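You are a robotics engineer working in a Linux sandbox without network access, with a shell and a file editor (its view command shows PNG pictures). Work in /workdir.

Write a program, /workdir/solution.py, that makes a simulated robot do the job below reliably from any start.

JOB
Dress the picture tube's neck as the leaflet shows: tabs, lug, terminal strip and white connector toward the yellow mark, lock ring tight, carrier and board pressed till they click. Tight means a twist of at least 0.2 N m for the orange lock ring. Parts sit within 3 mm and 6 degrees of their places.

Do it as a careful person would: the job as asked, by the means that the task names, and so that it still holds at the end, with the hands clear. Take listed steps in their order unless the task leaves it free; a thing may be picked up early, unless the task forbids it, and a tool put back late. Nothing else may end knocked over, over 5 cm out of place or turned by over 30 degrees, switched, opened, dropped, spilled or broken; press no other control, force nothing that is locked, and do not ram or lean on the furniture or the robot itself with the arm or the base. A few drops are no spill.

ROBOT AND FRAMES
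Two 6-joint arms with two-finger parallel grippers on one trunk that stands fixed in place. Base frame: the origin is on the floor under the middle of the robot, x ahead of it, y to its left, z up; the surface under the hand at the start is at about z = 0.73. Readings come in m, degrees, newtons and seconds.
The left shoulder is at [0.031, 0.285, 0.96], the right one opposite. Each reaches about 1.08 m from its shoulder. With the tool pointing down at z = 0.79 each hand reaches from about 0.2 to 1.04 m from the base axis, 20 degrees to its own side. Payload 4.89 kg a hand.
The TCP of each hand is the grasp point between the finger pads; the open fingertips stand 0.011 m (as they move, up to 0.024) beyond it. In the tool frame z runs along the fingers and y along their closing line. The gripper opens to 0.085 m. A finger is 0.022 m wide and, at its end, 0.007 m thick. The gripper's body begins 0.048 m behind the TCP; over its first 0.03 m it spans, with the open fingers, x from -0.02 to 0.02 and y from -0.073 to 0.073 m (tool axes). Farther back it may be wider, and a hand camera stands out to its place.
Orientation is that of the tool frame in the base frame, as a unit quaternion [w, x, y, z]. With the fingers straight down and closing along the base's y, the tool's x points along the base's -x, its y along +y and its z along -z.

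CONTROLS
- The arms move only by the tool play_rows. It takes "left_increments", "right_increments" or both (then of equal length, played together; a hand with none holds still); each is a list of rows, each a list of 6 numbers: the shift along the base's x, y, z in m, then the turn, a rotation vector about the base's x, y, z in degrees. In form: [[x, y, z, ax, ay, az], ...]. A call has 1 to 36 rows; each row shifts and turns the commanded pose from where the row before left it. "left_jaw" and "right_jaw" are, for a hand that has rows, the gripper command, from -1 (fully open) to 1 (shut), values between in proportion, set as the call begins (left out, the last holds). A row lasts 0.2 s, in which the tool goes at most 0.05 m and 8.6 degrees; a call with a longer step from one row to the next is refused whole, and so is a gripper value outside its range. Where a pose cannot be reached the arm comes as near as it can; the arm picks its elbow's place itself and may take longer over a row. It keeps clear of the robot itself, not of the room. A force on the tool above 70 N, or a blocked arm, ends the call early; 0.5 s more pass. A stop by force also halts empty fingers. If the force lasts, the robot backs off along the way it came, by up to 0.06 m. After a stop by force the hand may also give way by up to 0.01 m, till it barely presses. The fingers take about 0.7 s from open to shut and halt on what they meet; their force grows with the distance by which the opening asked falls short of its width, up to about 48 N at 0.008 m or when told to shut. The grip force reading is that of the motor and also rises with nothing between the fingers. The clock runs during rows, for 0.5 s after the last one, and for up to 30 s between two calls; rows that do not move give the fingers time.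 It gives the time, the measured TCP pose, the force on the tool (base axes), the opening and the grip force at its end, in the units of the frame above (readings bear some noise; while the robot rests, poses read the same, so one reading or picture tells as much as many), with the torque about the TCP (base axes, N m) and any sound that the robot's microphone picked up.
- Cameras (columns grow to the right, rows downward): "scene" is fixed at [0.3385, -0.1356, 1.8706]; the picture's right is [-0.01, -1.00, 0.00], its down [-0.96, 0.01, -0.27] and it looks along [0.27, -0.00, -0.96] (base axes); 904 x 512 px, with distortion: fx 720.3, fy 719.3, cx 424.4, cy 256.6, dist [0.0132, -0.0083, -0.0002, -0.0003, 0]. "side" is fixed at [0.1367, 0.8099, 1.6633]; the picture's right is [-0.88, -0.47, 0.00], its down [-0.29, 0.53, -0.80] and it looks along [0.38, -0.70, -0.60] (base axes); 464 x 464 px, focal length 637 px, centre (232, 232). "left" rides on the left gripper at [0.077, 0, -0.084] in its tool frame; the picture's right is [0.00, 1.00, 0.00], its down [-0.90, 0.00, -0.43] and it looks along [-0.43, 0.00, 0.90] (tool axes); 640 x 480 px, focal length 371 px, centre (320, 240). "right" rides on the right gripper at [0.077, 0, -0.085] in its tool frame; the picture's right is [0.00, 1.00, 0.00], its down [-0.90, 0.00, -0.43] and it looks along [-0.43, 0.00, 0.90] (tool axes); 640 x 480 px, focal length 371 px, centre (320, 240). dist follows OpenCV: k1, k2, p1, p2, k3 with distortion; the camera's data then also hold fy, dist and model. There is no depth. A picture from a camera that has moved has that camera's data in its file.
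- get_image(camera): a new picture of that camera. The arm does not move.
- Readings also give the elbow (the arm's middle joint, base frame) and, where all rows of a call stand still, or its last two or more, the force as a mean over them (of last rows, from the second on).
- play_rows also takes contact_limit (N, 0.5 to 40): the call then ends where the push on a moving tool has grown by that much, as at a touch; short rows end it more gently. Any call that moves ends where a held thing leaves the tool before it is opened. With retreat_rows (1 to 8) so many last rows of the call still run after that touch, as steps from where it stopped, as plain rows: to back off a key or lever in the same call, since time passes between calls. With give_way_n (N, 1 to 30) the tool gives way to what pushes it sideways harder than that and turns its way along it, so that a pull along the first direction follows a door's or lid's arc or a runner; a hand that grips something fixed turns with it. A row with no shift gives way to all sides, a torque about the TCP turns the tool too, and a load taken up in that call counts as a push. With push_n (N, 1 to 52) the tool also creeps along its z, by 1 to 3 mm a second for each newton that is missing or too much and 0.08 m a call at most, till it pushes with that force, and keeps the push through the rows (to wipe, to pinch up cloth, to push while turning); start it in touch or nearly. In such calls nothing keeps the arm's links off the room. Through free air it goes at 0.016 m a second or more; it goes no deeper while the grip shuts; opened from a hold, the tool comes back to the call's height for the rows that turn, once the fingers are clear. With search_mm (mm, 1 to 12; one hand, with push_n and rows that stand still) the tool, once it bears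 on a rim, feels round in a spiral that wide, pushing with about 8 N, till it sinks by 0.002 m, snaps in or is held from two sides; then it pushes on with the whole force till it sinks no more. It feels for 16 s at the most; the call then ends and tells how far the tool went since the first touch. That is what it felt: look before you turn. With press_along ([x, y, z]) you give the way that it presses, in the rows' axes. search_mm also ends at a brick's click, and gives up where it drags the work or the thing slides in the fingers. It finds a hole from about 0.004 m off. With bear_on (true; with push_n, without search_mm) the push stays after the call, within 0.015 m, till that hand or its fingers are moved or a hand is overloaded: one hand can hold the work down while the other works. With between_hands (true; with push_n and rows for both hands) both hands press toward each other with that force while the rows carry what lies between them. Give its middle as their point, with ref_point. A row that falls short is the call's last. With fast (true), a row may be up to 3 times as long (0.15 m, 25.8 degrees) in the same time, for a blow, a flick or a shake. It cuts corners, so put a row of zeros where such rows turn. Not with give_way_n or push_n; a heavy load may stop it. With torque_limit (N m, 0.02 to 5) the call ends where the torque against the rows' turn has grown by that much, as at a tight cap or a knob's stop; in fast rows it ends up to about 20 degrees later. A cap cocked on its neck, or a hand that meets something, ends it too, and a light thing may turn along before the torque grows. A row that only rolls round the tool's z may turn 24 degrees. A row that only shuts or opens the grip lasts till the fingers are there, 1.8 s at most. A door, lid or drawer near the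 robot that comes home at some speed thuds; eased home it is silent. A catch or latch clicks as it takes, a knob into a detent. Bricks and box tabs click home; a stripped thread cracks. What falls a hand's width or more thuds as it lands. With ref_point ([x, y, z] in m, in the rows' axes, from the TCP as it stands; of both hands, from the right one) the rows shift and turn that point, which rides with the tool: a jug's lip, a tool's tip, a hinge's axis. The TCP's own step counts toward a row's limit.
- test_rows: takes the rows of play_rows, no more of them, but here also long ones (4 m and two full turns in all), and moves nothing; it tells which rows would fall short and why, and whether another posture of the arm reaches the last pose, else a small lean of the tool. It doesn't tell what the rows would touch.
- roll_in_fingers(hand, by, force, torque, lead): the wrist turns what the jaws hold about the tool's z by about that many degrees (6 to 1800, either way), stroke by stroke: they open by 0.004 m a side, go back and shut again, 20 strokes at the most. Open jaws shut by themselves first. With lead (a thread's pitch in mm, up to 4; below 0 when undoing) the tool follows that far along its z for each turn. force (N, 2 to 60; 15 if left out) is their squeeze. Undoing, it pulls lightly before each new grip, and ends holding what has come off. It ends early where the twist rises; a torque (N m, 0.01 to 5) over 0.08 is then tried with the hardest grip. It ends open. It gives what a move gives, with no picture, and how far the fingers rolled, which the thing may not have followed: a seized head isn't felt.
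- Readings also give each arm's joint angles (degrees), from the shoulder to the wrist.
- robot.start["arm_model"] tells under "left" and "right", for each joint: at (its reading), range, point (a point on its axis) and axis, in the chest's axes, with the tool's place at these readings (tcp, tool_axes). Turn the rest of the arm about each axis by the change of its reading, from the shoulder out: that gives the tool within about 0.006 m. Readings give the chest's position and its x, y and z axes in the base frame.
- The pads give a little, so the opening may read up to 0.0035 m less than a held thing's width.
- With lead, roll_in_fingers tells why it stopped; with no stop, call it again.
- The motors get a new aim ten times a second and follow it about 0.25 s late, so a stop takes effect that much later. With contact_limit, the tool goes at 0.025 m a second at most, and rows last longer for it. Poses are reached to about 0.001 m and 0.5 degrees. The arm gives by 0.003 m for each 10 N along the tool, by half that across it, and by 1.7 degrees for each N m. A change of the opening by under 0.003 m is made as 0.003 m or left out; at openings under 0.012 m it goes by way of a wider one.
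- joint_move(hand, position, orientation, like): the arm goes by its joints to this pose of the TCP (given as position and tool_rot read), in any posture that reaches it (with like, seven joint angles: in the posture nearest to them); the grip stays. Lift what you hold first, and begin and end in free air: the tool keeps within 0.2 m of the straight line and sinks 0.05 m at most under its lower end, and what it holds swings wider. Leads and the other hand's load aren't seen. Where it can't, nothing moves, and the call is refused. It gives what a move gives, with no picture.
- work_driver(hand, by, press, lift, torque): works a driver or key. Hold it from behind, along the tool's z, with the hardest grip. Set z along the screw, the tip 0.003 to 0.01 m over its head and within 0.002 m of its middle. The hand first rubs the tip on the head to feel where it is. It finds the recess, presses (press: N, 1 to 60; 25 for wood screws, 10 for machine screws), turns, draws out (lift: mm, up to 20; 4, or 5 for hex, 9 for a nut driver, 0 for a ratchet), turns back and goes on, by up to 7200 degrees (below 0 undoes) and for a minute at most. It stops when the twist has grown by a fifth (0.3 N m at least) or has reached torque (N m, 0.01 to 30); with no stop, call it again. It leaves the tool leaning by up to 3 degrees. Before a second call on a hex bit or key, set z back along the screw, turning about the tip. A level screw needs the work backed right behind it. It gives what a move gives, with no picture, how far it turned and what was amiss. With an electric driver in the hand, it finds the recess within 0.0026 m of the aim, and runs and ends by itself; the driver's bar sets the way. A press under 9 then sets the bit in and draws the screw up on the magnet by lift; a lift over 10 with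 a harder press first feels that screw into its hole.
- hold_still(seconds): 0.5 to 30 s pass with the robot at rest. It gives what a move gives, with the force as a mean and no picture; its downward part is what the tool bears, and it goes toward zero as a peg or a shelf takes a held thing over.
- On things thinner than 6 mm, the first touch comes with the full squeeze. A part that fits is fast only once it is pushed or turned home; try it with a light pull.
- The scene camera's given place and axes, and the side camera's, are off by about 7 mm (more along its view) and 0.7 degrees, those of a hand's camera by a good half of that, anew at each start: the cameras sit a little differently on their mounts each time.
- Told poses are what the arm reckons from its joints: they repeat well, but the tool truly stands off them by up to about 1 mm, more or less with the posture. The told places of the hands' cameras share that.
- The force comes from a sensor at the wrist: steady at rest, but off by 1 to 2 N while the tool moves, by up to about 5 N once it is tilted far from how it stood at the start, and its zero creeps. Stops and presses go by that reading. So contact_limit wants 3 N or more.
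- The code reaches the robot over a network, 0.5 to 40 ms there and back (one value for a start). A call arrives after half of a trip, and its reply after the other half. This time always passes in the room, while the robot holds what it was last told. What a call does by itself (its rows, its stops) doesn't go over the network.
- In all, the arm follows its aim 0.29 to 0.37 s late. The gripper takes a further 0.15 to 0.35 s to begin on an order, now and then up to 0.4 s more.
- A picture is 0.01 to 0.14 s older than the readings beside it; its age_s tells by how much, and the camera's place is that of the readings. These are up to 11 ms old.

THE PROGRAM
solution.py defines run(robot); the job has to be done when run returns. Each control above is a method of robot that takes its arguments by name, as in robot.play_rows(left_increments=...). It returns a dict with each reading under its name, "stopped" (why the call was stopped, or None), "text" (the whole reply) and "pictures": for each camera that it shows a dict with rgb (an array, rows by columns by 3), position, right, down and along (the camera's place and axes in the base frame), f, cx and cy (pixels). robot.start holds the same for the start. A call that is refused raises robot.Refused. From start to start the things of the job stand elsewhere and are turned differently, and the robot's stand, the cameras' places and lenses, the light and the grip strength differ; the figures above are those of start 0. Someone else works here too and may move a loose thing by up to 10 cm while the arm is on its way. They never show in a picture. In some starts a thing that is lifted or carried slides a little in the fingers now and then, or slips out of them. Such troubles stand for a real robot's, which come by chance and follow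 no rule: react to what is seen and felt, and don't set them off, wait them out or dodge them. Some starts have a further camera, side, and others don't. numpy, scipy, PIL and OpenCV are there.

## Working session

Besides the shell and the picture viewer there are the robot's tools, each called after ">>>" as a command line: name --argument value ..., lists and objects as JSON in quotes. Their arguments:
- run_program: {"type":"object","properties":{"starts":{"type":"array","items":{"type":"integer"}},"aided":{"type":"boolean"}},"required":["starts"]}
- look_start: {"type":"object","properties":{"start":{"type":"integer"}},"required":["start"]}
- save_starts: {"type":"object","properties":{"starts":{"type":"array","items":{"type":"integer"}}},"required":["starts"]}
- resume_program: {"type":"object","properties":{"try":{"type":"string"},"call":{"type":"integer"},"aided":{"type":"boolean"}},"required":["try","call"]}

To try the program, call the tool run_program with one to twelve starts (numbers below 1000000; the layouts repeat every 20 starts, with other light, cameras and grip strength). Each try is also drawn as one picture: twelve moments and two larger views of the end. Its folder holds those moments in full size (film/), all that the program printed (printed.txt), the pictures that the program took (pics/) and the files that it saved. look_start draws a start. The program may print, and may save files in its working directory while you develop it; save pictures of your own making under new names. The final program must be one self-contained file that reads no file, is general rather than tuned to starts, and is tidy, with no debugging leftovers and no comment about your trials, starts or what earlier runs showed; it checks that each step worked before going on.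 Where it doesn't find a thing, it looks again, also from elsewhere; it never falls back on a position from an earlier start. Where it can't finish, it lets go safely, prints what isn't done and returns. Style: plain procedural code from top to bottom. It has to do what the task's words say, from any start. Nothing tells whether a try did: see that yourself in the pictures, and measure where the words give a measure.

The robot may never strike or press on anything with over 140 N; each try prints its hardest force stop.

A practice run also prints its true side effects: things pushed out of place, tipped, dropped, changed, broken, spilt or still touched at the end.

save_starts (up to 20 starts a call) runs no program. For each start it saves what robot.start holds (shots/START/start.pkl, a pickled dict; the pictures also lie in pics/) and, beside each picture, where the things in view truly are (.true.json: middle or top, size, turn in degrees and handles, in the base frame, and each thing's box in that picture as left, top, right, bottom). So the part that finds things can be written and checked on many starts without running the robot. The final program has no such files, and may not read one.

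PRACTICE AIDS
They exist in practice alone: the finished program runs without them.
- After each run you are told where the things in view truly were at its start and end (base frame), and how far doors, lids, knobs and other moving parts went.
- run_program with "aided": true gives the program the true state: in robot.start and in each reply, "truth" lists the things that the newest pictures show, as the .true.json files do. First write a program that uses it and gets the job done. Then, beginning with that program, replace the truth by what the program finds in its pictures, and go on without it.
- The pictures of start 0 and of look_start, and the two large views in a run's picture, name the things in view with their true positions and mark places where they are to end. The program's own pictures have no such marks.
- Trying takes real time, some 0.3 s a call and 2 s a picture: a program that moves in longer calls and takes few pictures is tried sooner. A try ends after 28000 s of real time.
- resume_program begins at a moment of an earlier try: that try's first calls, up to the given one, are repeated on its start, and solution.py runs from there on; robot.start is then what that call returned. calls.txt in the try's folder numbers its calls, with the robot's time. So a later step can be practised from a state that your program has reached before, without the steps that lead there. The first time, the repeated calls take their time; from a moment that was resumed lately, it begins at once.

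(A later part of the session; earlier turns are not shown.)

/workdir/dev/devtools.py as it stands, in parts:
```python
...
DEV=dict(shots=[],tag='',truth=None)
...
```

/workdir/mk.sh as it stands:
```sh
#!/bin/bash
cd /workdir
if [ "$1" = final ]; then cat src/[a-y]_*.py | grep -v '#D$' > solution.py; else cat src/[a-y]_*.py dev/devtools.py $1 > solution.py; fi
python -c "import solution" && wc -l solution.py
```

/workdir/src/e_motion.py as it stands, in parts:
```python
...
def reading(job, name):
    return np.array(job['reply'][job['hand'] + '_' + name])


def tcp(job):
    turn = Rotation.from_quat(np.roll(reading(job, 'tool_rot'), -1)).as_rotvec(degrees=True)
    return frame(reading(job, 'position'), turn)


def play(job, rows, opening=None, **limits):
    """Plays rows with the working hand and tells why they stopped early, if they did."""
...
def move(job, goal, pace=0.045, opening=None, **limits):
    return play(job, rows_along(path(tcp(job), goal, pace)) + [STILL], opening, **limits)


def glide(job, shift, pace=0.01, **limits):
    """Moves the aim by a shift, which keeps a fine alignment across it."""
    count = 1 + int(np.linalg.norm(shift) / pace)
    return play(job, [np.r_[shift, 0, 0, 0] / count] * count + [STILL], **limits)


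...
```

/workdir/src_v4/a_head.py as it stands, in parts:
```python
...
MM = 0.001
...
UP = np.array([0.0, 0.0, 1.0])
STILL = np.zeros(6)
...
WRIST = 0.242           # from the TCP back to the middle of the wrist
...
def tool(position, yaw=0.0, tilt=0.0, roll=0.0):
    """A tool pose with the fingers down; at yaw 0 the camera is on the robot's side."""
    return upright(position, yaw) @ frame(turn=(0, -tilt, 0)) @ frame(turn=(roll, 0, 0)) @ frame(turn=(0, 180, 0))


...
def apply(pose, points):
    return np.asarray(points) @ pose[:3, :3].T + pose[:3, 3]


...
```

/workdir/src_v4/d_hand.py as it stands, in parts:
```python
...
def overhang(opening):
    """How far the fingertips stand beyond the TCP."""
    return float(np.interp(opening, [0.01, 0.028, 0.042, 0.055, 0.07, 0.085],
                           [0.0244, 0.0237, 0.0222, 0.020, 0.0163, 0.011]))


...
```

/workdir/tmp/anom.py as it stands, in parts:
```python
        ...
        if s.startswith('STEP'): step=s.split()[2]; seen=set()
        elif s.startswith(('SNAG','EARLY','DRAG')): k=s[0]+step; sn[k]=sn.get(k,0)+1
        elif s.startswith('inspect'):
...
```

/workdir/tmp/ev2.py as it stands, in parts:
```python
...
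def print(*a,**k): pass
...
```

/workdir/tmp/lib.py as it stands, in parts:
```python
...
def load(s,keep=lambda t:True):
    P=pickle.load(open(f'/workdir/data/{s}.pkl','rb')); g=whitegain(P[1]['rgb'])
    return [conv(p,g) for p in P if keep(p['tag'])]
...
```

>>> run_program --starts '[48,131,129,62,136,92,115,110]' --aided true

```text
start 48: the program ran to its end; ended at 865 s after 598 calls; force stops 0; side effects: none; picture: runs/056_start48/film.png
truly, at the start (base frame, m): black degaussing coil middle [0.807, -0.448, 0.741], turned 7.0 degrees; copper deflection yoke middle [0.505, -0.213, 0.752], turned -7.0 degrees; steel clamp band middle [0.546, -0.021, 0.756], turned -130.0 degrees; red magnet ring middle [0.627, -0.373, 0.754], turned -41.0 degrees; white spacer ring middle [0.549, 0.053, 0.754], turned -90.0 degrees; green magnet ring middle [0.625, -0.026, 0.754], turned -65.0 degrees; white spacer ring middle [0.631, -0.443, 0.754], turned -90.0 degrees; blue magnet ring middle [0.544, -0.363, 0.754], turned -125.0 degrees; black ring carrier middle [0.631, 0.053, 0.771], turned 90.0 degrees; orange lock ring middle [0.549, -0.443, 0.757], turned 90.0 degrees; green neck board middle [0.727, 0.111, 0.74], turned -37.0 degrees; folded teal t-shirt middle [0.484, 0.333, 0.759], turned -89.0 degrees
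truly, at the end (base frame, m): black degaussing coil middle [0.631, -0.194, 0.777], turned -90.0 degrees; copper deflection yoke middle [0.63, -0.195, 0.833], turned -90.0 degrees; steel clamp band middle [0.627, -0.195, 0.849], turned -91.0 degrees; red magnet ring middle [0.624, -0.195, 0.862], turned -88.0 degrees; white spacer ring middle [0.631, -0.195, 0.877], turned -89.0 degrees; green magnet ring middle [0.623, -0.195, 0.872], turned -90.0 degrees; white spacer ring middle [0.63, -0.195, 0.867], turned -94.0 degrees; blue magnet ring middle [0.623, -0.195, 0.882], turned -89.0 degrees; black ring carrier middle [0.63, -0.195, 0.875], turned 95.0 degrees; orange lock ring middle [0.63, -0.195, 0.889], turned 65.0 degrees; green neck board middle [0.63, -0.195, 0.922], turned -90.0 degrees; folded teal t-shirt middle [0.484, 0.333, 0.759], turned -89.0 degrees; folded teal t-shirt middle [0.491, 0.336, 0.739], turned -91.0 degrees
                                                                                                                                                                                                                                                                                                                                                                                                                                                                                                                                                                                                                                                                                                                                                                                                                                                                                                                                                                                                                                                                                                                                                                                                                                                                                                                                                                                                                                                                                                    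                                                                                                                                                                                                                                                                                                                                                                                                                                                                                                                                                                                                                                                                                                                                                                                                                                                                                                                                                                                                                                                                                              .

start 131: the program ran to its end; ended at 840 s after 570 calls; force stops 0; side effects: none; picture: runs/056_start131/film.png
truly, at the start (base frame, m): black degaussing coil middle [0.805, -0.499, 0.741], turned 1.0 degrees; copper deflection yoke middle [0.5, -0.128, 0.752], turned -75.0 degrees; steel clamp band middle [0.546, -0.021, 0.756], turned -130.0 degrees; red magnet ring middle [0.627, -0.372, 0.754], turned -40.0 degrees; white spacer ring middle [0.549, 0.053, 0.754], turned -90.0 degrees; green magnet ring middle [0.625, -0.026, 0.754], turned -65.0 degrees; white spacer ring middle [0.631, -0.443, 0.754], turned -90.0 degrees; blue magnet ring middle [0.544, -0.363, 0.754], turned -125.0 degrees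; black ring carrier middle [0.631, 0.053, 0.771], turned 90.0 degrees; orange lock ring middle [0.549, -0.443, 0.757], turned 90.0 degrees; green neck board middle [0.751, 0.09, 0.74], turned 122.0 degrees
truly, at the end (base frame, m): black degaussing coil middle [0.63, -0.195, 0.777], turned 91.0 degrees; copper deflection yoke middle [0.63, -0.195, 0.833], turned -90.0 degrees; steel clamp band middle [0.627, -0.195, 0.849], turned -92.0 degrees; red magnet ring middle [0.624, -0.195, 0.862], turned -90.0 degrees; white spacer ring middle [0.63, -0.195, 0.877], turned -86.0 degrees; green magnet ring middle [0.623, -0.195, 0.872], turned -89.0 degrees; white spacer ring middle [0.63, -0.195, 0.867], turned -81.0 degrees; blue magnet ring middle [0.623, -0.195, 0.882], turned -90.0 degrees; black ring carrier middle [0.63, -0.195, 0.875], turned 87.0 degrees; orange lock ring middle [0.63, -0.195, 0.889], turned 73.0 degrees; green neck board middle [0.63, -0.195, 0.922], turned -90.0 degrees; folded teal t-shirt middle [0.484, 0.333, 0.759], turned -89.0 degrees; folded teal t-shirt middle [0.491, 0.336, 0.739], turned -91.0 degrees
                                                                                                                                                                                                                                                                                                                                                                                                                                                                                                                                                                                                                                                                                                                                                                                                                                                                                                                                                                                                                                                                                                                                                                                                                                                                                        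                                                                                                                                                                                                                                                                                                                                                                                                                                                                                                                                                                                                                                                                                                                                                                                                                                                                                                                                                                                                                                                                                                                                                                                                                                                                                                          .

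start 129: the program ran to its end; ended at 787 s after 566 calls; force stops 0; side effects: none; picture: runs/056_start129/film.png
truly, at the start (base frame, m): black degaussing coil middle [0.854, -0.43, 0.742], turned -153.0 degrees; copper deflection yoke middle [0.76, 0.005, 0.752], turned -20.0 degrees; steel clamp band middle [0.596, 0.03, 0.756], turned -130.0 degrees; red magnet ring middle [0.677, -0.322, 0.754], turned -40.0 degrees; white spacer ring middle [0.599, 0.103, 0.754], turned -90.0 degrees; green magnet ring middle [0.675, 0.024, 0.754], turned -65.0 degrees; white spacer ring middle [0.681, -0.393, 0.754], turned -90.0 degrees; blue magnet ring middle [0.594, -0.313, 0.754], turned -125.0 degrees; black ring carrier middle [0.681, 0.103, 0.771], turned 90.0 degrees; orange lock ring middle [0.599, -0.393, 0.757], turned 90.0 degrees; green neck board middle [0.565, -0.045, 0.74], turned -69.0 degrees; folded teal t-shirt middle [0.533, 0.383, 0.759], turned -89.0 degrees; folded teal t-shirt middle [0.541, 0.386, 0.739], turned -91.0 degrees
truly, at the end (base frame, m): black degaussing coil middle [0.681, -0.144, 0.777], turned 90.0 degrees; copper deflection yoke middle [0.68, -0.145, 0.833], turned -90.0 degrees; steel clamp band middle [0.677, -0.145, 0.849], turned -89.0 degrees; red magnet ring middle [0.674, -0.145, 0.862], turned -89.0 degrees; white spacer ring middle [0.68, -0.145, 0.877], turned -94.0 degrees; green magnet ring middle [0.674, -0.145, 0.872], turned -89.0 degrees; white spacer ring middle [0.681, -0.145, 0.867], turned -97.0 degrees; blue magnet ring middle [0.674, -0.145, 0.882], turned -92.0 degrees; black ring carrier middle [0.68, -0.145, 0.875], turned 85.0 degrees; orange lock ring middle [0.68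, -0.145, 0.889], turned 83.0 degrees; green neck board middle [0.68, -0.145, 0.922], turned -90.0 degrees; folded teal t-shirt middle [0.533, 0.383, 0.759], turned -89.0 degrees; folded teal t-shirt middle [0.541, 0.386, 0.739], turned -91.0 degrees
                                                                                                                                                                                                                                                                                                                                                                                                                                                                                                                                                                                                                                                                                                                                                                                                                                                                                                                                                                                                                                                                                                                                                                                                                                                                                                                                                                                                                                                                                                                                                                                                                                                                                                                                                                                                                                                                                                                                                                                                                                                                                                                                                                                                                                     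                                                                                                                                                                                                                                                                                                                                                             .

start 62: the program ran to its end; ended at 839 s after 610 calls; force stops 0; side effects: none; picture: runs/056_start62/film.png
truly, at the start (base frame, m): black degaussing coil middle [0.846, -0.478, 0.741], turned -60.0 degrees; copper deflection yoke middle [0.76, 0.005, 0.752], turned -20.0 degrees; steel clamp band middle [0.596, 0.03, 0.756], turned -130.0 degrees; red magnet ring middle [0.677, -0.322, 0.754], turned -40.0 degrees; white spacer ring middle [0.599, 0.103, 0.754], turned -90.0 degrees; green magnet ring middle [0.674, 0.024, 0.754], turned -69.0 degrees; white spacer ring middle [0.681, -0.393, 0.754], turned -90.0 degrees; blue magnet ring middle [0.594, -0.313, 0.754], turned -125.0 degrees; black ring carrier middle [0.681, 0.103, 0.771], turned 90.0 degrees; orange lock ring middle [0.599, -0.393, 0.757], turned 90.0 degrees; green neck board middle [0.648, 0.169, 0.74], turned 86.0 degrees
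truly, at the end (base frame, m): black degaussing coil middle [0.681, -0.145, 0.777], turned 89.0 degrees; copper deflection yoke middle [0.68, -0.145, 0.833], turned -90.0 degrees; steel clamp band middle [0.677, -0.145, 0.849], turned -91.0 degrees; red magnet ring middle [0.674, -0.144, 0.862], turned -93.0 degrees; white spacer ring middle [0.68, -0.145, 0.867], turned -100.0 degrees; green magnet ring middle [0.674, -0.144, 0.872], turned -93.0 degrees; white spacer ring middle [0.68, -0.145, 0.877], turned -88.0 degrees; blue magnet ring middle [0.673, -0.145, 0.882], turned -90.0 degrees; black ring carrier middle [0.68, -0.145, 0.875], turned 86.0 degrees; orange lock ring middle [0.68, -0.145, 0.889], turned 72.0 degrees; green neck board middle [0.68, -0.145, 0.922], turned -90.0 degrees; folded teal t-shirt middle [0.533, 0.383, 0.759], turned -89.0 degrees; folded teal t-shirt middle [0.541, 0.386, 0.739], turned -91.0 degrees
                                                                                                                                                                                                                                                                                                                                                                                                                                                                                                                                                                                                                                                                                                                                                                                                                                                                                                                                                                                                                                                                                                                                                                                                                                                                                                                                                                                                                                                                                                     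                                                                                                                                                                                                                                                                                                                                                                                                                                                                                                                                                                                                                                                                                                                                                                                                                                                                                                                                                                                                                                                                                             .

start 136: the program ran to its end; ended at 915 s after 697 calls; force stops 0; side effects: none; picture: runs/056_start136/film.png
truly, at the start (base frame, m): black degaussing coil middle [0.84, -0.456, 0.741], turned 24.0 degrees; copper deflection yoke middle [0.76, 0.005, 0.752], turned -20.0 degrees; steel clamp band middle [0.596, 0.03, 0.756], turned -130.0 degrees; red magnet ring middle [0.677, -0.322, 0.754], turned -40.0 degrees; white spacer ring middle [0.599, 0.103, 0.754], turned -90.0 degrees; green magnet ring middle [0.675, 0.024, 0.754], turned -65.0 degrees; white spacer ring middle [0.681, -0.393, 0.754], turned -90.0 degrees; blue magnet ring middle [0.594, -0.313, 0.754], turned -125.0 degrees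; black ring carrier middle [0.681, 0.103, 0.771], turned 90.0 degrees; orange lock ring middle [0.599, -0.393, 0.757], turned 90.0 degrees; green neck board middle [0.795, 0.168, 0.74], turned 52.0 degrees; folded teal t-shirt middle [0.533, 0.383, 0.759], turned -89.0 degrees; folded teal t-shirt middle [0.541, 0.386, 0.739], turned -91.0 degrees
truly, at the end (base frame, m): black degaussing coil middle [0.679, -0.144, 0.777], turned -91.0 degrees; copper deflection yoke middle [0.68, -0.145, 0.833], turned -90.0 degrees; steel clamp band middle [0.676, -0.145, 0.849], turned -90.0 degrees; red magnet ring middle [0.673, -0.145, 0.862], turned -89.0 degrees; white spacer ring middle [0.68, -0.144, 0.877], turned -89.0 degrees; green magnet ring middle [0.674, -0.145, 0.872], turned -90.0 degrees; white spacer ring middle [0.68, -0.145, 0.867], turned -89.0 degrees; blue magnet ring middle [0.674, -0.145, 0.882], turned -90.0 degrees; black ring carrier middle [0.68, -0.145, 0.875], turned 84.0 degrees; orange lock ring middle [0.68, -0.145, 0.889], turned 80.0 degrees; green neck board middle [0.68, -0.145, 0.922], turned -90.0 degrees; folded teal t-shirt middle [0.533, 0.383, 0.759], turned -89.0 degrees; folded teal t-shirt middle [0.541, 0.386, 0.739], turned -91.0 degrees
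                                                                                                                                                                                                                                                                                                                                                                                                                                                                                                                                                                                                                                                                                                                                                                                                                                                                                                                                                                                                                                                                                                                                                                                                                                                                                                                                                                                                                                                                                                                                                                                                                                                                                                                                                                                                                                                                                                                                                                                                                                                                                                                                                                                                                                                                                                                                                                                                                                                                                                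                                                                                                  .

start 92: the program ran to its end; ended at 926 s after 696 calls; force stops 0; side effects: none; picture: runs/056_start92/film.png
truly, at the start (base frame, m): black degaussing coil middle [0.854, -0.414, 0.742], turned 136.0 degrees; copper deflection yoke middle [0.76, 0.005, 0.752], turned -20.0 degrees; steel clamp band middle [0.596, 0.029, 0.756], turned -130.0 degrees; red magnet ring middle [0.677, -0.322, 0.754], turned -40.0 degrees; white spacer ring middle [0.599, 0.103, 0.754], turned -90.0 degrees; green magnet ring middle [0.675, 0.024, 0.754], turned -65.0 degrees; white spacer ring middle [0.681, -0.393, 0.754], turned -90.0 degrees; blue magnet ring middle [0.594, -0.313, 0.754], turned -125.0 degrees; black ring carrier middle [0.681, 0.103, 0.771], turned 90.0 degrees; orange lock ring middle [0.599, -0.393, 0.757], turned 90.0 degrees; green neck board middle [0.878, 0.164, 0.74], turned 62.0 degrees
truly, at the end (base frame, m): black degaussing coil middle [0.681, -0.143, 0.777], turned 91.0 degrees; copper deflection yoke middle [0.68, -0.145, 0.833], turned -91.0 degrees; steel clamp band middle [0.676, -0.145, 0.849], turned -93.0 degrees; red magnet ring middle [0.674, -0.145, 0.862], turned -91.0 degrees; white spacer ring middle [0.68, -0.145, 0.877], turned -92.0 degrees; green magnet ring middle [0.674, -0.145, 0.872], turned -90.0 degrees; white spacer ring middle [0.68, -0.145, 0.867], turned -82.0 degrees; blue magnet ring middle [0.674, -0.145, 0.882], turned -91.0 degrees; black ring carrier middle [0.68, -0.145, 0.875], turned 88.0 degrees; orange lock ring middle [0.68, -0.145, 0.889], turned 73.0 degrees; green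 neck board middle [0.68, -0.145, 0.922], turned -90.0 degrees; folded teal t-shirt middle [0.534, 0.383, 0.759], turned -89.0 degrees; folded teal t-shirt middle [0.541, 0.386, 0.739], turned -91.0 degrees
                                                                                                                                                                                                                                                                                                                                                                                                                                                                                                                                                                                                                                                                                                                                                                                                                                                                                                                                                                                                                                                                                                                                                                                                                                                                                                                                                                                                                                                                                                                                                                                                                                                                                                                                                                                                                                                                                                                                                                                                                                                                                                                                                                                                                                                                                 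                                                                                                                                                                                                                                                                                                                 .

start 115: the program ran to its end; ended at 849 s after 672 calls; force stops 0; side effects: none; picture: runs/056_start115/film.png
truly, at the start (base frame, m): black degaussing coil middle [0.837, -0.431, 0.742], turned 147.0 degrees; copper deflection yoke middle [0.564, -0.066, 0.752], turned -7.0 degrees; steel clamp band middle [0.596, 0.03, 0.756], turned -130.0 degrees; red magnet ring middle [0.677, -0.322, 0.754], turned -40.0 degrees; white spacer ring middle [0.599, 0.103, 0.754], turned -90.0 degrees; green magnet ring middle [0.675, 0.024, 0.754], turned -65.0 degrees; white spacer ring middle [0.681, -0.393, 0.754], turned -90.0 degrees; blue magnet ring middle [0.594, -0.313, 0.754], turned -125.0 degrees; black ring carrier middle [0.681, 0.103, 0.771], turned 90.0 degrees; orange lock ring middle [0.599, -0.393, 0.757], turned 90.0 degrees; green neck board middle [0.767, 0.164, 0.74], turned 153.0 degrees; folded teal t-shirt middle [0.533, 0.383, 0.759], turned -89.0 degrees
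truly, at the end (base frame, m): black degaussing coil middle [0.679, -0.144, 0.777], turned 89.0 degrees; copper deflection yoke middle [0.68, -0.145, 0.833], turned -90.0 degrees; steel clamp band middle [0.677, -0.145, 0.849], turned -91.0 degrees; red magnet ring middle [0.673, -0.144, 0.862], turned -90.0 degrees; white spacer ring middle [0.68, -0.144, 0.867], turned -98.0 degrees; green magnet ring middle [0.673, -0.145, 0.872], turned -90.0 degrees; white spacer ring middle [0.68, -0.144, 0.877], turned -99.0 degrees; blue magnet ring middle [0.674, -0.145, 0.882], turned -89.0 degrees; black ring carrier middle [0.68, -0.145, 0.875], turned 87.0 degrees; orange lock ring middle [0.68, -0.145, 0.889], turned 73.0 degrees; green neck board middle [0.68, -0.145, 0.922], turned -90.0 degrees; folded teal t-shirt middle [0.533, 0.383, 0.759], turned -89.0 degrees; folded teal t-shirt middle [0.541, 0.386, 0.739], turned -91.0 degrees
                                                                                                                                                                                                                                                                                                                                                                                                                                                                                                                                                                                                                                                                                                                                                                                                                                                                                                                                                                                                                                                                                                                                                                                                                                                                                                                                                                                                                                                                                                      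                                                                                                                                                                                                                                                                                                                                                                                                                                                                                                                                                                                                                                                                                                                                                                                                                                                                                                                                                                                                                                                                                            .

start 110: the program ran to its end; ended at 514 s after 240 calls; force stops 0; side effects: none; picture: runs/056_start110/film.png
truly, at the start (base frame, m): black degaussing coil middle [0.778, -0.589, 0.735], turned -13.0 degrees; copper deflection yoke middle [0.71, -0.095, 0.752], turned -20.0 degrees; steel clamp band middle [0.546, -0.071, 0.756], turned -130.0 degrees; red magnet ring middle [0.627, -0.422, 0.754], turned -40.0 degrees; white spacer ring middle [0.549, 0.003, 0.754], turned -90.0 degrees; green magnet ring middle [0.625, -0.076, 0.754], turned -65.0 degrees; white spacer ring middle [0.631, -0.493, 0.754], turned -90.0 degrees; blue magnet ring middle [0.544, -0.413, 0.754], turned -125.0 degrees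; black ring carrier middle [0.631, 0.003, 0.771], turned 90.0 degrees; orange lock ring middle [0.549, -0.493, 0.757], turned 90.0 degrees; green neck board middle [0.685, 0.061, 0.74], turned -80.0 degrees
truly, at the end (base frame, m): black degaussing coil middle [0.631, -0.245, 0.777], turned -88.0 degrees; copper deflection yoke middle [0.71, -0.095, 0.752], turned -20.0 degrees; steel clamp band middle [0.546, -0.071, 0.756], turned -130.0 degrees; red magnet ring middle [0.627, -0.422, 0.754], turned -40.0 degrees; white spacer ring middle [0.549, 0.003, 0.754], turned -90.0 degrees; green magnet ring middle [0.625, -0.076, 0.754], turned -65.0 degrees; white spacer ring middle [0.631, -0.493, 0.754], turned -90.0 degrees; blue magnet ring middle [0.544, -0.413, 0.754], turned -125.0 degrees; black ring carrier middle [0.631, 0.003, 0.771], turned 90.0 degrees; orange lock ring middle [0.549, -0.493, 0.757], turned 90.0 degrees; green neck board middle [0.685, 0.061, 0.74], turned -80.0 degrees; folded teal t-shirt middle [0.484, 0.283, 0.759], turned -89.0 degrees; folded teal t-shirt middle [0.491, 0.286, 0.739], turned -91.0 degrees
                                                                                                                                                                                                                                                                                                                                                                                                                                                                                                                                                                                                                                                                                                                                                                                                                                                                                                                                                                                                                                                                                                                                                                                                                                                                                  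                                                                                                                                                                                                                                                                                                                                                                                                                                                                                                                                                                                                                                                                                                                                                                                                                                                                                                                                                                                                                                                                                                                                                                                                                                                                                                                .
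```

```bash
cd /workdir; cat runs/056_start110/printed.txt | cut -c1-150 | head -70; sed -i "s/'SNAG','EARLY','DRAG'/'SNAG','EARLY','DRAG','ALIGN'/" tmp/anom.py; python tmp/anom.py 056 | grep -v "turn spacer" | awk '/start110/{s=1} /start115/{s=0} !s'; grep -h ALIGN runs/056*/printed.txt | tr -s ' ' | tr '\n' ';'
```

```text
  loose []
tube [ 0.6301 -0.2448  0.7289] [ 0.2 -0.   0.5] -179.9 leaflet [ 0.75  -0.188] [ 0.466 -0.692  0.942  0.104] 0.54 0.49
STEP 0 coil call 30 t 39 cpu 32
  inspect coil right E[0.1 0.6 0.2] -0.1 tilt 2/0 [0.66, 0.37] [(0.88, 9), (0.881, 64)]
  plan cost 4.45 0.022 [0.032 0.062 0.027]
  ALIGN 6 [-0.44  0.86] close_on 54
  take coil yaw 63 lean 14 off [ 0.2 -0.3 -0.9] 
  ALIGN 6 [ 0.32 -0.61] lay_coil 65
  coil down 0.0178 [ 0.1  0.4 -0.5]
  coil lies [ 0.5 -2.6  0.7] 4.8 0.4 belief 0.52 E[-0.4  0.5 -0.4] -0.1 tilt 0/0
  coil lies [1.3 0.9 1.1] 3.9 0.2 belief 0.51 E[-0.6  0.1 -0. ] 0.0 tilt 0/0
  ALIGN 6 [-1.06  0.05] nudge 95
  coil lies [-0.1  1.2  1.1] 3.6 0.2 belief 0.49 E[0.1 0.4 0. ] -0.3 tilt 0/0
  ALIGN 6 [-0.31  0.18] nudge 112
  coil lies [-0.3  0.2  1.4] 3.5 0.3 belief 0.5 E[-0.2  0.3  0.3] -0.4 tilt 0/0
  coil lies [ 0.3 -0.1  1. ] 3.0 0.3 belief 0.51 E[-0.5  0.1 -0.1] 0.1 tilt 0/0
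  coil lies [0. 0. 1.] 2.7 0.5 belief 0.51 E[ 0.2  0.2 -0.1] -0.2 tilt 0/0
  coil lies [-0.5  0.2  1.1] 2.6 0.3 belief 0.51 E[-0.4  0.4 -0. ] -0.3 tilt 0/0
  ALIGN 6 [0.39 0.44] nudge 174
  inspect coil left E[-0.   0.2 -0.6] 0.4 tilt 1/0 [0.43, 0.37] [(0.921, -55), (0.922, 0)]
  inspect coil right E[-0.5 -0.  -0.7] 0.4 tilt 1/0 [0.52, 0.42] [(0.921, -55), (0.922, 0)]
  inspect coil right E[-0.7  0.1 -0.3] 0.5 tilt 1/0 [0.51, 0.42] [(0.921, -55), (0.921, 0)]
  inspect coil right E[-0.7 -0.  -0.4] 0.2 tilt 1/0 [0.51, 0.42] [(0.922, -55), (0.921, 0)]
  inspect coil right E[-0.6 -0.1 -0.5] 0.5 tilt 1/0 [0.52, 0.41] [(0.922, -55), (0.922, 0)]
  inspect coil right E[-0.6  0.1 -0.5] 0.3 tilt 0/0 [0.51, 0.42] [(0.921, -55), (0.922, 0)]
  inspect coil right E[-0.7 -0.  -0.6] 0.5 tilt 1/0 [0.51, 0.43] [(0.921, -55), (0.921, 0)]
Not fitted as the leaflet shows: coil, yoke, band, carrier, red, spacer, green, spacer, blue, lock, board
real 579 cpu 187
                                                                                                                                                      
== 056_start115
   green | inspect green right E[0.4 1.3 0.5] -0.4 tilt 0/0 [0.65, 0.66] [(0.804, -29), (0.804, 26)]
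   board | plan cost 8.31 0.056 [-0.007  0.     0.027]
   board | down board 5.4 [ 0.  -0.8  0.4]
   {'Acoil': 1, 'coilviews': 1, 'Ayoke': 1, 'Aband': 1, 'Ared': 2, 'Agreen': 1, 'Aspacer': 1, 'Ablue': 1, 'Alock': 5, 'strokes': 4, 'deg': 1065, 'Aboard': 4}
== 056_start129
   coil | plan cost 5.1 0.022 [ 0.032 -0.062  0.023]
   {'Acoil': 2, 'coilviews': 2, 'Acarrier': 1, 'Scarrier': 1, 'Ared': 1, 'Aspacer': 2, 'Ablue': 1, 'Alock': 5, 'strokes': 4, 'deg': 1069, 'Aboard': 1}
== 056_start131
   coil | plan cost 5.95 0.022 [-0.022  0.067  0.022]
   band | down band 6.9 [0.4 0.1 0.1]
   {'Acoil': 1, 'coilviews': 3, 'Acarrier': 2, 'Scarrier': 1, 'Ared': 1, 'Aspacer': 1, 'Agreen': 1, 'Alock': 1, 'strokes': 4, 'deg': 1065, 'Aboard': 1}
== 056_start136
   {'Acoil': 3, 'coilviews': 2, 'Ayoke': 1, 'Aband': 1, 'Acarrier': 3, 'Scarrier': 4, 'Ared': 1, 'Aspacer': 3, 'Alock': 5, 'strokes': 4, 'deg': 1071, 'Aboard': 1}
== 056_start48
   coil | plan cost 6.39 0.022 [0.036 0.062 0.023]
   {'coilviews': 3, 'Ayoke': 1, 'Aband': 2, 'Agreen': 1, 'Aspacer': 2, 'Alock': 7, 'strokes': 7, 'deg': 1065, 'Aboard': 1}
== 056_start62
   band | down band 6.6 [-1.3 -1.1  0.1]
   lock | tabs [-6.8 -5.9 -2.9] yaw -14 TRUE [-6, -7, -4] carrier 83 rel -8 z 0.889
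   {'Acoil': 2, 'coilviews': 2, 'Syoke': 1, 'Ayoke': 1, 'Aband': 1, 'Scarrier': 3, 'Acarrier': 1, 'Ared': 1, 'Aspacer': 2, 'Agreen': 1, 'Ablue': 1, 'Alock': 4, 'strokes': 4, 'deg': 1071, 'Aboard': 1}
== 056_start92
    | loose [('board', 0.35)]
   board | gripped 0.0 [0.6 0.4 0.5] 90
   {'Acoil': 1, 'coilviews': 1, 'Ayoke': 1, 'Aband': 2, 'Acarrier': 2, 'Ared': 1, 'Aspacer': 3, 'Ablue': 1, 'Alock': 2, 'strokes': 4, 'deg': 1062, 'Aboard': 2}
 ALIGN 6 [-0.44 0.86] close_on 54; ALIGN 6 [ 0.32 -0.61] lay_coil 65; ALIGN 6 [-1.06 0.05] nudge 95; ALIGN 6 [-0.31 0.18] nudge 112; ALIGN 6 [0.39 0.44] nudge 174; ALIGN 6 [-0.88 0.19] close_on 49; ALIGN 6 [ 0.27 -0.31] close_on 80; ALIGN 6 [-0.45 0.29] thread_on 130; ALIGN 6 [ 0.3 -0.18] close_on 193; ALIGN 6 [-0.04 -0.63] thread_on 208; ALIGN 6 [ 0.24 -0.78] close_on 274; ALIGN 6 [-0.38 0.04] thread_on 332; ALIGN 6 [-0.14 0.69] thread_on 373; ALIGN 6 [-0.32 0.65] thread_on 414; ALIGN 6 [ 0.62 -0.16] regrip_lock 425; ALIGN 6 [ 0.78 -0.27] regrip_lock 437; ALIGN 6 [-0.01 0.34] regrip_lock 449; ALIGN 6 [0.29 0.24] regrip_lock 461; ALIGN 6 [ 0.75 -0.28] close_on 581; ALIGN 6 [ 0.11 -0.35] close_on 612; ALIGN 6 [-0.04 -0.76] thread_on 625; ALIGN 6 [-0.03 0.37] press_on_top 649; ALIGN 6 [0.64 0.16] close_on 50; ALIGN 6 [-0.56 0.09] lay_coil 61; ALIGN 6 [-0.16 -0.38] close_on 167; ALIGN 6 [-0.24 -0.89] close_on 215; ALIGN 6 [ 0.43 -0.15] close_on 252; ALIGN 6 [0.36 0.28] thread_on 266; ALIGN 6 [-0.39 -0.05] close_on 370; ALIGN 6 [-0.48 -0.97] thread_on 416; ALIGN 6 [ 0.28 -0.26] regrip_lock 427; ALIGN 6 [-0.55 0.43] regrip_lock 439; ALIGN 6 [-0.14 -0.93] regrip_lock 451; ALIGN 6 [0.18 0.87] regrip_lock 470; ALIGN 6 [ 0.53 -0.05] press_on_top 543; ALIGN 6 [0.26 0.64] close_on 50; ALIGN 6 [ 0.87 -0.17] thread_on 191; ALIGN 6 [-0.43 0.07] thread_on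 199; ALIGN 6 [-0.64 0.26] thread_on 243; ALIGN 6 [-0.51 -0.31] close_on 271; ALIGN 6 [ 0.03 -0.56] close_on 311; ALIGN 6 [ 0.31 -0.4 ] thread_on 440; ALIGN 6 [0.25 0.68] close_on 519; ALIGN 6 [0.29 0.65] close_on 59; ALIGN 6 [ 1.01 -0.05] lay_coil 71; ALIGN 6 [ 0.82 -0.11] nudge 89; ALIGN 6 [-0.19 0.25] close_on 115; ALIGN 6 [-0. 0.49] close_on 153; ALIGN 6 [-0.43 -0.4 ] thread_on 197; ALIGN 6 [ 0.02 -0.8 ] thread_on 207; ALIGN 6 [-0.28 -0.34] thread_on 215; ALIGN 6 [ 0.05 -0.44] close_on 256; ALIGN 6 [-0.65 0.49] thread_on 302; ALIGN 6 [0.52 0.14] close_on 368; ALIGN 6 [-0.63 -0.48] thread_on 382; ALIGN 6 [-1.05 -0.01] close_on 450; ALIGN 6 [-0.77 0.54] thread_on 464; ALIGN 6 [-0.65 -0.53] regrip_lock 475; ALIGN 6 [ 0.67 -0.13] regrip_lock 487; ALIGN 6 [0.5 0.08] regrip_lock 511; ALIGN 6 [ 1.01 -0.47] thread_on 660; ALIGN 6 [-0.57 -0.87] close_on 99; ALIGN 6 [ 0.53 -0.24] close_on 135; ALIGN 6 [-0.15 -0.66] thread_on 152; ALIGN 6 [-0.4 -0.13] close_on 288; ALIGN 6 [ 0.33 -0.35] close_on 331; ALIGN 6 [-0.46 -0.11] thread_on 345; ALIGN 6 [-0.33 -0.2 ] regrip_lock 433; ALIGN 6 [0.07 0.75] regrip_lock 445; ALIGN 6 [-0.06 -0.39] regrip_lock 457; ALIGN 6 [1.16 0.19] regrip_lock 469; ALIGN 6 [0.92 0.35] regrip_lock 481; ALIGN 6 [-0.66 0.41] regrip_lock 501; ALIGN 6 [-0.44 0.08] regrip_lock 513; ALIGN 6 [0.15 0.73] press_on_top 578; ALIGN 6 [-0.47 0.62] close_on 61; ALIGN 6 [ 0.25 -0.34] lay_coil 72; ALIGN 6 [-0.18 -0.25] thread_on 126; ALIGN 6 [-0.34 0.31] close_on 154; ALIGN 6 [0.71 0.01] thread_on 212; ALIGN 6 [ 0.09 -0.89] close_on 247; ALIGN 6 [-0.29 -0.17] thread_on 296; ALIGN 6 [-0.39 0.51] close_on 327; ALIGN 6 [-0.37 -0.37] thread_on 383; ALIGN 6 [-0.39 -0.64] thread_on 429; ALIGN 6 [0.15 0.51] thread_on 470; ALIGN 6 [0.49 0.58] regrip_lock 481; ALIGN 6 [ 0.5 -0.72] regrip_lock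 493; ALIGN 6 [0.69 1.01] regrip_lock 522; ALIGN 6 [-0.02 0.63] close_on 560; ALIGN 6 [-1.12 -0.61] lay_coil 63; ALIGN 6 [ 0.28 -0.18] close_on 90; ALIGN 6 [-0.69 -0.54] close_on 130; ALIGN 6 [-0.19 -0.6 ] thread_on 145; ALIGN 6 [-0.51 -0.14] close_on 170; ALIGN 6 [ 0.09 -0.42] thread_on 184; ALIGN 6 [-0.19 -0.51] thread_on 232; ALIGN 6 [0.02 0.45] thread_on 276; ALIGN 6 [0.63 0. ] close_on 345; ALIGN 6 [0.09 0.35] thread_on 359; ALIGN 6 [ 0.26 -0.5 ] thread_on 404; ALIGN 6 [-0.91 -0.54] close_on 437; ALIGN 6 [-0.58 0.13] thread_on 451; ALIGN 6 [ 0.76 -0.42] close_on 617; ALIGN 6 [0.59 0.63] thread_on 656;
```

```bash
cd /workdir; cat > dev/x.py <<'E'
def _run(robot):
    job=dict(robot=robot,reply=robot.start,hand='right',cameras={}); DEV['job']=job; DEV['n']=0
    g=tool((0.68,-0.145,0.97)); move(job,g); log=[]; c=np.zeros(6)
    def step(d):
        nonlocal c
        c=c+d; play(job,[d,STILL]); log.append(np.r_[c,(tcp(job)-g)[:3,3],reading(job,'tool_rot')])
    for ax in(0,1):
        for s,n in((1,25),(-1,50),(1,25)):
            for _ in range(n): step(s*.15*MM*np.eye(6)[ax])
    for ax in(0,1):
        for s,n in((1,6),(-1,12),(1,12),(-1,6)):
            for _ in range(n): step(s*.6*MM*np.eye(6)[ax])
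    np.save('log.npy',np.array(log)); print(job['reply']['text'])
E
./mk.sh dev/x.py
```

```text
1670 solution.py
```

>>> resume_program --try "056_start62" --call 4 --aided true

```text
start 62: the program ran to its end; ended at 6 s after 1 calls; force stops 0; side effects: none; picture: runs/057_start62/film.png
truly, at the start (base frame, m): black degaussing coil middle [0.846, -0.478, 0.741], turned -60.0 degrees; copper deflection yoke middle [0.76, 0.005, 0.752], turned -20.0 degrees; steel clamp band middle [0.596, 0.03, 0.756], turned -130.0 degrees; red magnet ring middle [0.677, -0.322, 0.754], turned -40.0 degrees; white spacer ring middle [0.599, 0.103, 0.754], turned -90.0 degrees; green magnet ring middle [0.674, 0.024, 0.754], turned -69.0 degrees; white spacer ring middle [0.681, -0.393, 0.754], turned -90.0 degrees; blue magnet ring middle [0.594, -0.313, 0.754], turned -125.0 degrees; black ring carrier middle [0.681, 0.103, 0.771], turned 90.0 degrees; orange lock ring middle [0.599, -0.393, 0.757], turned 90.0 degrees; green neck board middle [0.648, 0.169, 0.74], turned 86.0 degrees
truly, at the end (base frame, m): black degaussing coil middle [0.846, -0.478, 0.741], turned -60.0 degrees; copper deflection yoke middle [0.76, 0.005, 0.752], turned -20.0 degrees; steel clamp band middle [0.596, 0.03, 0.756], turned -130.0 degrees; red magnet ring middle [0.677, -0.322, 0.754], turned -40.0 degrees; white spacer ring middle [0.599, 0.103, 0.754], turned -90.0 degrees; green magnet ring middle [0.674, 0.024, 0.754], turned -69.0 degrees; white spacer ring middle [0.681, -0.393, 0.754], turned -90.0 degrees; blue magnet ring middle [0.594, -0.313, 0.754], turned -125.0 degrees; black ring carrier middle [0.681, 0.103, 0.771], turned 90.0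 degrees; orange lock ring middle [0.599, -0.393, 0.757], turned 90.0 degrees; green neck board middle [0.648, 0.169, 0.74], turned 86.0 degrees; picture tube leaflet middle [0.894, -0.1, 0.863], turned -90.0 degrees; folded teal t-shirt middle [0.533, 0.383, 0.759], turned -89.0 degrees; folded teal t-shirt middle [0.541, 0.386, 0.739], turned -91.0 degrees
Traceback (most recent call last):
  File "solution.py", line 1634, in run
    try: _run(Spy(robot))
         ~~~~^^^^^^^^^^^^
  File "solution.py", line 1660, in _run
    g=tool((0.68,-0.145,0.97)); move(job,g); log=[]; c=np.zeros(6)
                                ~~~~^^^^^^^
  File "solution.py", line 434, in move
    return play(job, rows_along(path(tcp(job), goal, pace)) + [STILL], opening, **limits)
  File "solution.py", line 409, in play
    job['clicks'] += heard.count('snap') - heard.count('pop')
    ~~~^^^^^^^^^^
KeyError: 'clicks'

real 1 cpu 0
.
```

```bash
cd /workdir; cat > tmp/pl.py <<'E'
import numpy as np,glob,cv2
L=np.load(sorted(glob.glob('runs/*/log.npy'))[-1])
im=np.full((500,1400,3),255,np.uint8)
for k in range(-4,5): cv2.line(im,(0,250-55*k),(1400,250-55*k),(220,220,220),1)
for col,c,w in((0,(255,170,170),1),(1,(170,220,170),1),(6,(255,0,0),2),(7,(0,140,0),2),(8,(0,0,255),1)):
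    cv2.polylines(im,[np.c_[np.arange(len(L))*1400/len(L),250-55000*L[:,col]].astype(np.int32)],False,c,w,cv2.LINE_AA)
cv2.imwrite('tmp/m.png',im)
E
python tmp/pl.py
```

```text
Traceback (most recent call last):
  File "/workdir/tmp/pl.py", line 2, in <module>
    L=np.load(sorted(glob.glob('runs/*/log.npy'))[-1])
              ~~~~~~~~~~~~~~~~~~~~~~~~~~~~~~~~~~~^^^^
IndexError: list index out of range
```

View /workdir/tmp/m.png

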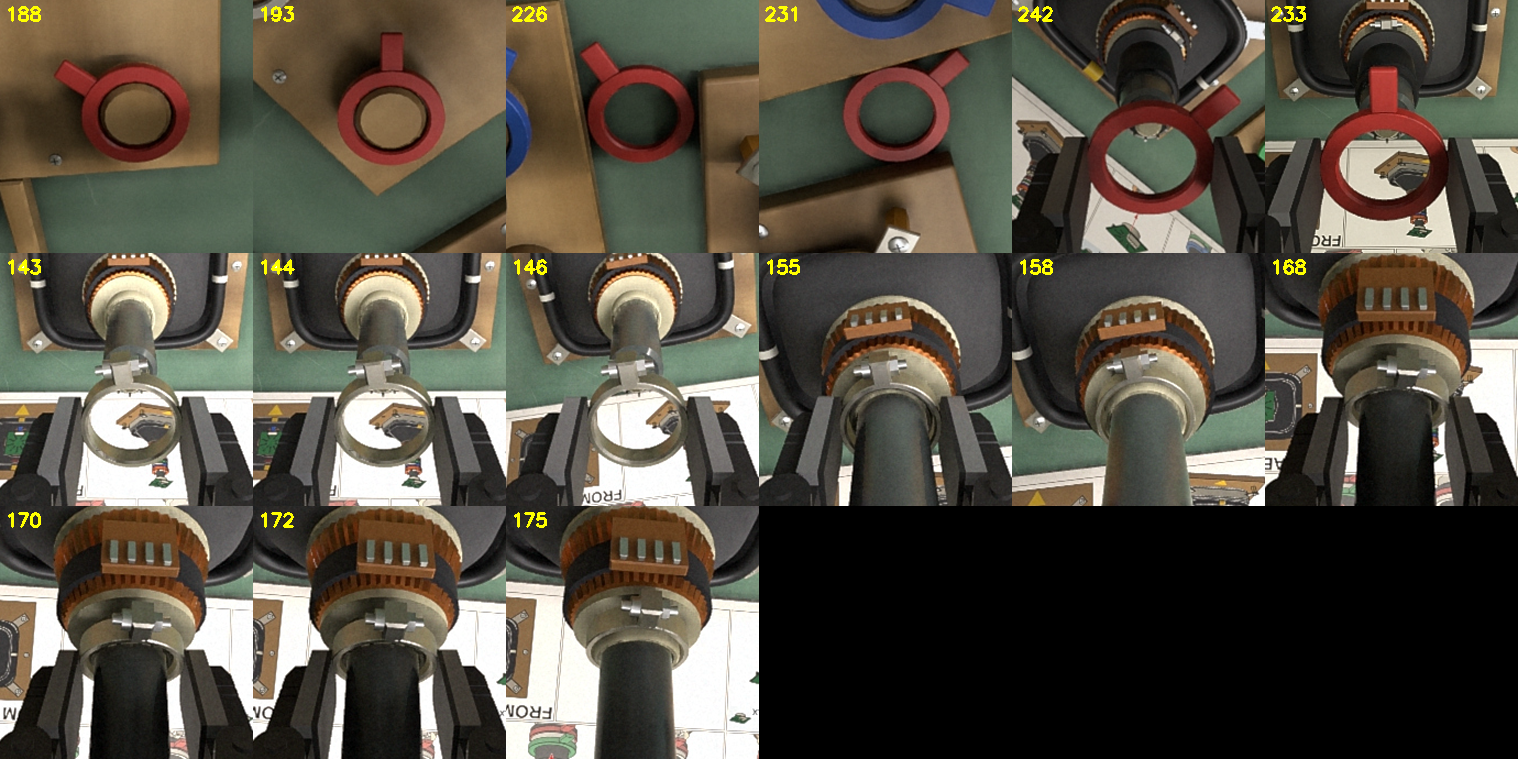

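```bash
cd /workdir; sed -i "s/cameras={})/cameras={},clicks=0)/; s/; print(job\['reply'\]\['text'\])//" dev/x.py; ./mk.sh dev/x.py
```

```text
1670 solution.py
```

>>> resume_program --try "056_start62" --call 4 --aided true

```text
start 62: the program ran to its end; ended at 286 s after 273 calls; force stops 0; side effects: none; picture: runs/058_start62/film.png
truly, at the start (base frame, m): black degaussing coil middle [0.846, -0.478, 0.741], turned -60.0 degrees; copper deflection yoke middle [0.76, 0.005, 0.752], turned -20.0 degrees; steel clamp band middle [0.596, 0.03, 0.756], turned -130.0 degrees; red magnet ring middle [0.677, -0.322, 0.754], turned -40.0 degrees; white spacer ring middle [0.599, 0.103, 0.754], turned -90.0 degrees; green magnet ring middle [0.674, 0.024, 0.754], turned -69.0 degrees; white spacer ring middle [0.681, -0.393, 0.754], turned -90.0 degrees; blue magnet ring middle [0.594, -0.313, 0.754], turned -125.0 degrees; black ring carrier middle [0.681, 0.103, 0.771], turned 90.0 degrees; orange lock ring middle [0.599, -0.393, 0.757], turned 90.0 degrees; green neck board middle [0.648, 0.169, 0.74], turned 86.0 degrees
truly, at the end (base frame, m): black degaussing coil middle [0.846, -0.478, 0.741], turned -60.0 degrees; copper deflection yoke middle [0.76, 0.005, 0.752], turned -20.0 degrees; steel clamp band middle [0.596, 0.03, 0.756], turned -130.0 degrees; red magnet ring middle [0.677, -0.322, 0.754], turned -40.0 degrees; white spacer ring middle [0.599, 0.103, 0.754], turned -90.0 degrees; green magnet ring middle [0.674, 0.024, 0.754], turned -69.0 degrees; white spacer ring middle [0.681, -0.393, 0.754], turned -90.0 degrees; blue magnet ring middle [0.594, -0.313, 0.754], turned -125.0 degrees; black ring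 carrier middle [0.681, 0.103, 0.771], turned 90.0 degrees; orange lock ring middle [0.599, -0.393, 0.757], turned 90.0 degrees; green neck board middle [0.648, 0.169, 0.74], turned 86.0 degrees; picture tube leaflet middle [0.894, -0.1, 0.863], turned -90.0 degrees; folded teal t-shirt middle [0.533, 0.383, 0.759], turned -89.0 degrees; folded teal t-shirt middle [0.541, 0.386, 0.739], turned -91.0 degrees
real 155 cpu 1
.
```

```bash
cd /workdir; python tmp/pl.py
```

```text
(no output)
```

View /workdir/tmp/m.png

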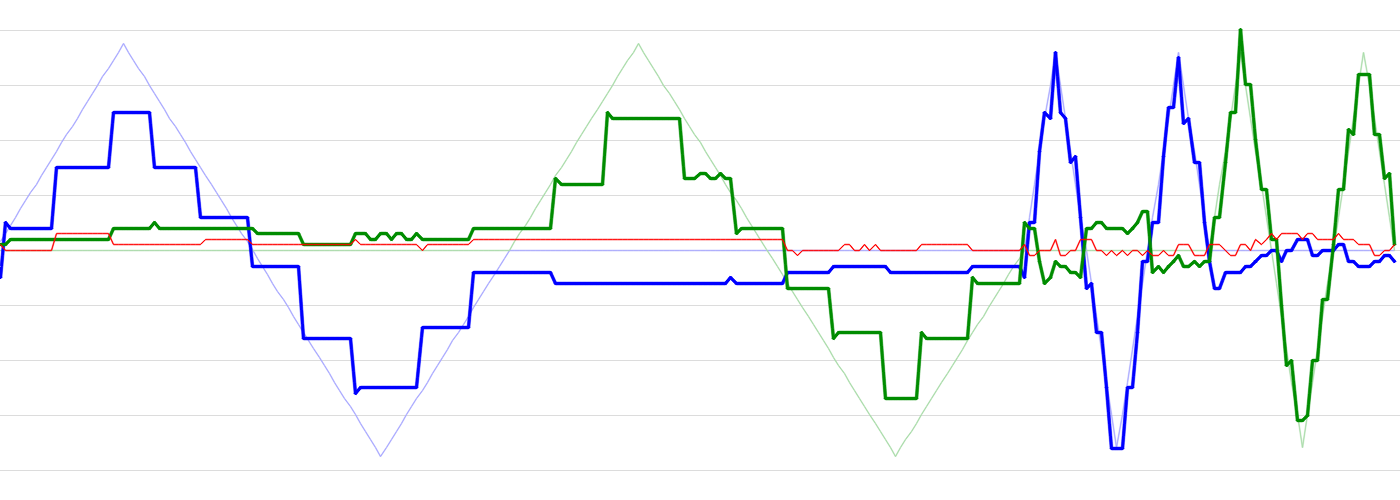

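```bash
cd /workdir; cat > dev/x.py <<'E'
def _run(robot):
    job=dict(robot=robot,reply=robot.start,hand='right',cameras={},clicks=0); DEV['job']=job; DEV['n']=0
    rng=np.random.default_rng(1)
    def missof(goal): return apply(goal - tcp(job), overhang(0) * UP) * [1, 1, 0]
    def B(job,goal,gain=1.0,tol=.3):
        for _ in range(8):
            miss=missof(goal)
            if np.linalg.norm(miss)<tol*MM: break
            swing = np.degrees(np.cross(miss, UP) / WRIST) * (np.linalg.norm(miss) < 0.8 * MM)
            play(job,[np.r_[gain*miss+MM*UP,gain*swing],np.r_[-MM*UP,0,0,0],STILL])
    def C(job,goal):
        for _ in range(8):
            miss=missof(goal)
            if np.linalg.norm(miss)<.3*MM: break
            swing = np.degrees(np.cross(miss, UP) / WRIST) * (np.linalg.norm(miss) < 1.5 * MM)
            play(job,[np.r_[.7*miss+MM*UP,.7*swing],np.r_[-MM*UP,0,0,0],STILL])
    V=dict(none=lambda j,g:None,A=_align,B=B,B6=lambda j,g:B(j,g,.6),C=C); R={k:[] for k in V}
    for i in range(22):
        for k,f in V.items():
            g=tool((0.66+rng.uniform(-.03,.03),-0.19+rng.uniform(-.04,.04),0.98+rng.uniform(0,.01)))
            move(job,g); n=DEV['n']; f(job,g); r=[DEV['n']-n,*missof(g)[:2]/MM]
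            for _ in range(2):
                glide(job,-4*MM*UP,.002); r+=list(missof(g)[:2]/MM)
            R[k].append(r)
    for k in V:
        r=np.array(R[k]); print(k,r[:,0].mean().round(1),np.sqrt((r[:,1:]**2).mean(0)).round(2),np.abs(r[:,1:]).max(0).round(1))
E
./mk.sh dev/x.py
```

```text
1683 solution.py
```

>>> resume_program --try "056_start62" --call 4 --aided true

```text
start 62: the program ran to its end; ended at 877 s after 700 calls; force stops 0; side effects: none; picture: runs/059_start62/film.png
truly, at the start (base frame, m): black degaussing coil middle [0.846, -0.478, 0.741], turned -60.0 degrees; copper deflection yoke middle [0.76, 0.005, 0.752], turned -20.0 degrees; steel clamp band middle [0.596, 0.03, 0.756], turned -130.0 degrees; red magnet ring middle [0.677, -0.322, 0.754], turned -40.0 degrees; white spacer ring middle [0.599, 0.103, 0.754], turned -90.0 degrees; green magnet ring middle [0.674, 0.024, 0.754], turned -69.0 degrees; white spacer ring middle [0.681, -0.393, 0.754], turned -90.0 degrees; blue magnet ring middle [0.594, -0.313, 0.754], turned -125.0 degrees; black ring carrier middle [0.681, 0.103, 0.771], turned 90.0 degrees; orange lock ring middle [0.599, -0.393, 0.757], turned 90.0 degrees; green neck board middle [0.648, 0.169, 0.74], turned 86.0 degrees
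truly, at the end (base frame, m): black degaussing coil middle [0.846, -0.478, 0.741], turned -60.0 degrees; copper deflection yoke middle [0.76, 0.005, 0.752], turned -20.0 degrees; steel clamp band middle [0.596, 0.03, 0.756], turned -130.0 degrees; red magnet ring middle [0.677, -0.322, 0.754], turned -40.0 degrees; white spacer ring middle [0.599, 0.103, 0.754], turned -90.0 degrees; green magnet ring middle [0.674, 0.024, 0.754], turned -69.0 degrees; white spacer ring middle [0.681, -0.393, 0.754], turned -90.0 degrees; blue magnet ring middle [0.594, -0.313, 0.754], turned -125.0 degrees; black ring carrier middle [0.681, 0.103, 0.771], turned 90.0 degrees; orange lock ring middle [0.599, -0.393, 0.757], turned 90.0 degrees; green neck board middle [0.648, 0.169, 0.74], turned 86.0 degrees; picture tube leaflet middle [0.894, -0.1, 0.863], turned -90.0 degrees; folded teal t-shirt middle [0.533, 0.383, 0.759], turned -89.0 degrees; folded teal t-shirt middle [0.541, 0.386, 0.739], turned -91.0 degrees
none 0.0 [0.38 0.38 0.33 0.34 0.31 0.33] [0.7 0.7 0.6 0.7 0.6 0.7]
A 4.2 [0.35 0.35 0.46 0.33 0.45 0.33] [0.8 1.  1.1 1.  1.2 0.7]
B 3.9 [0.23 0.32 0.3  0.31 0.33 0.32] [0.7 1.1 0.6 0.9 0.7 0.9]
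B6 5.3 [0.36 0.23 0.35 0.31 0.35 0.33] [0.9 0.7 0.9 0.8 0.8 0.9]
C 3.5 [0.22 0.2  0.3  0.3  0.33 0.28] [0.5 0.4 0.6 0.6 0.7 0.6]
real 397 cpu 2
.
```

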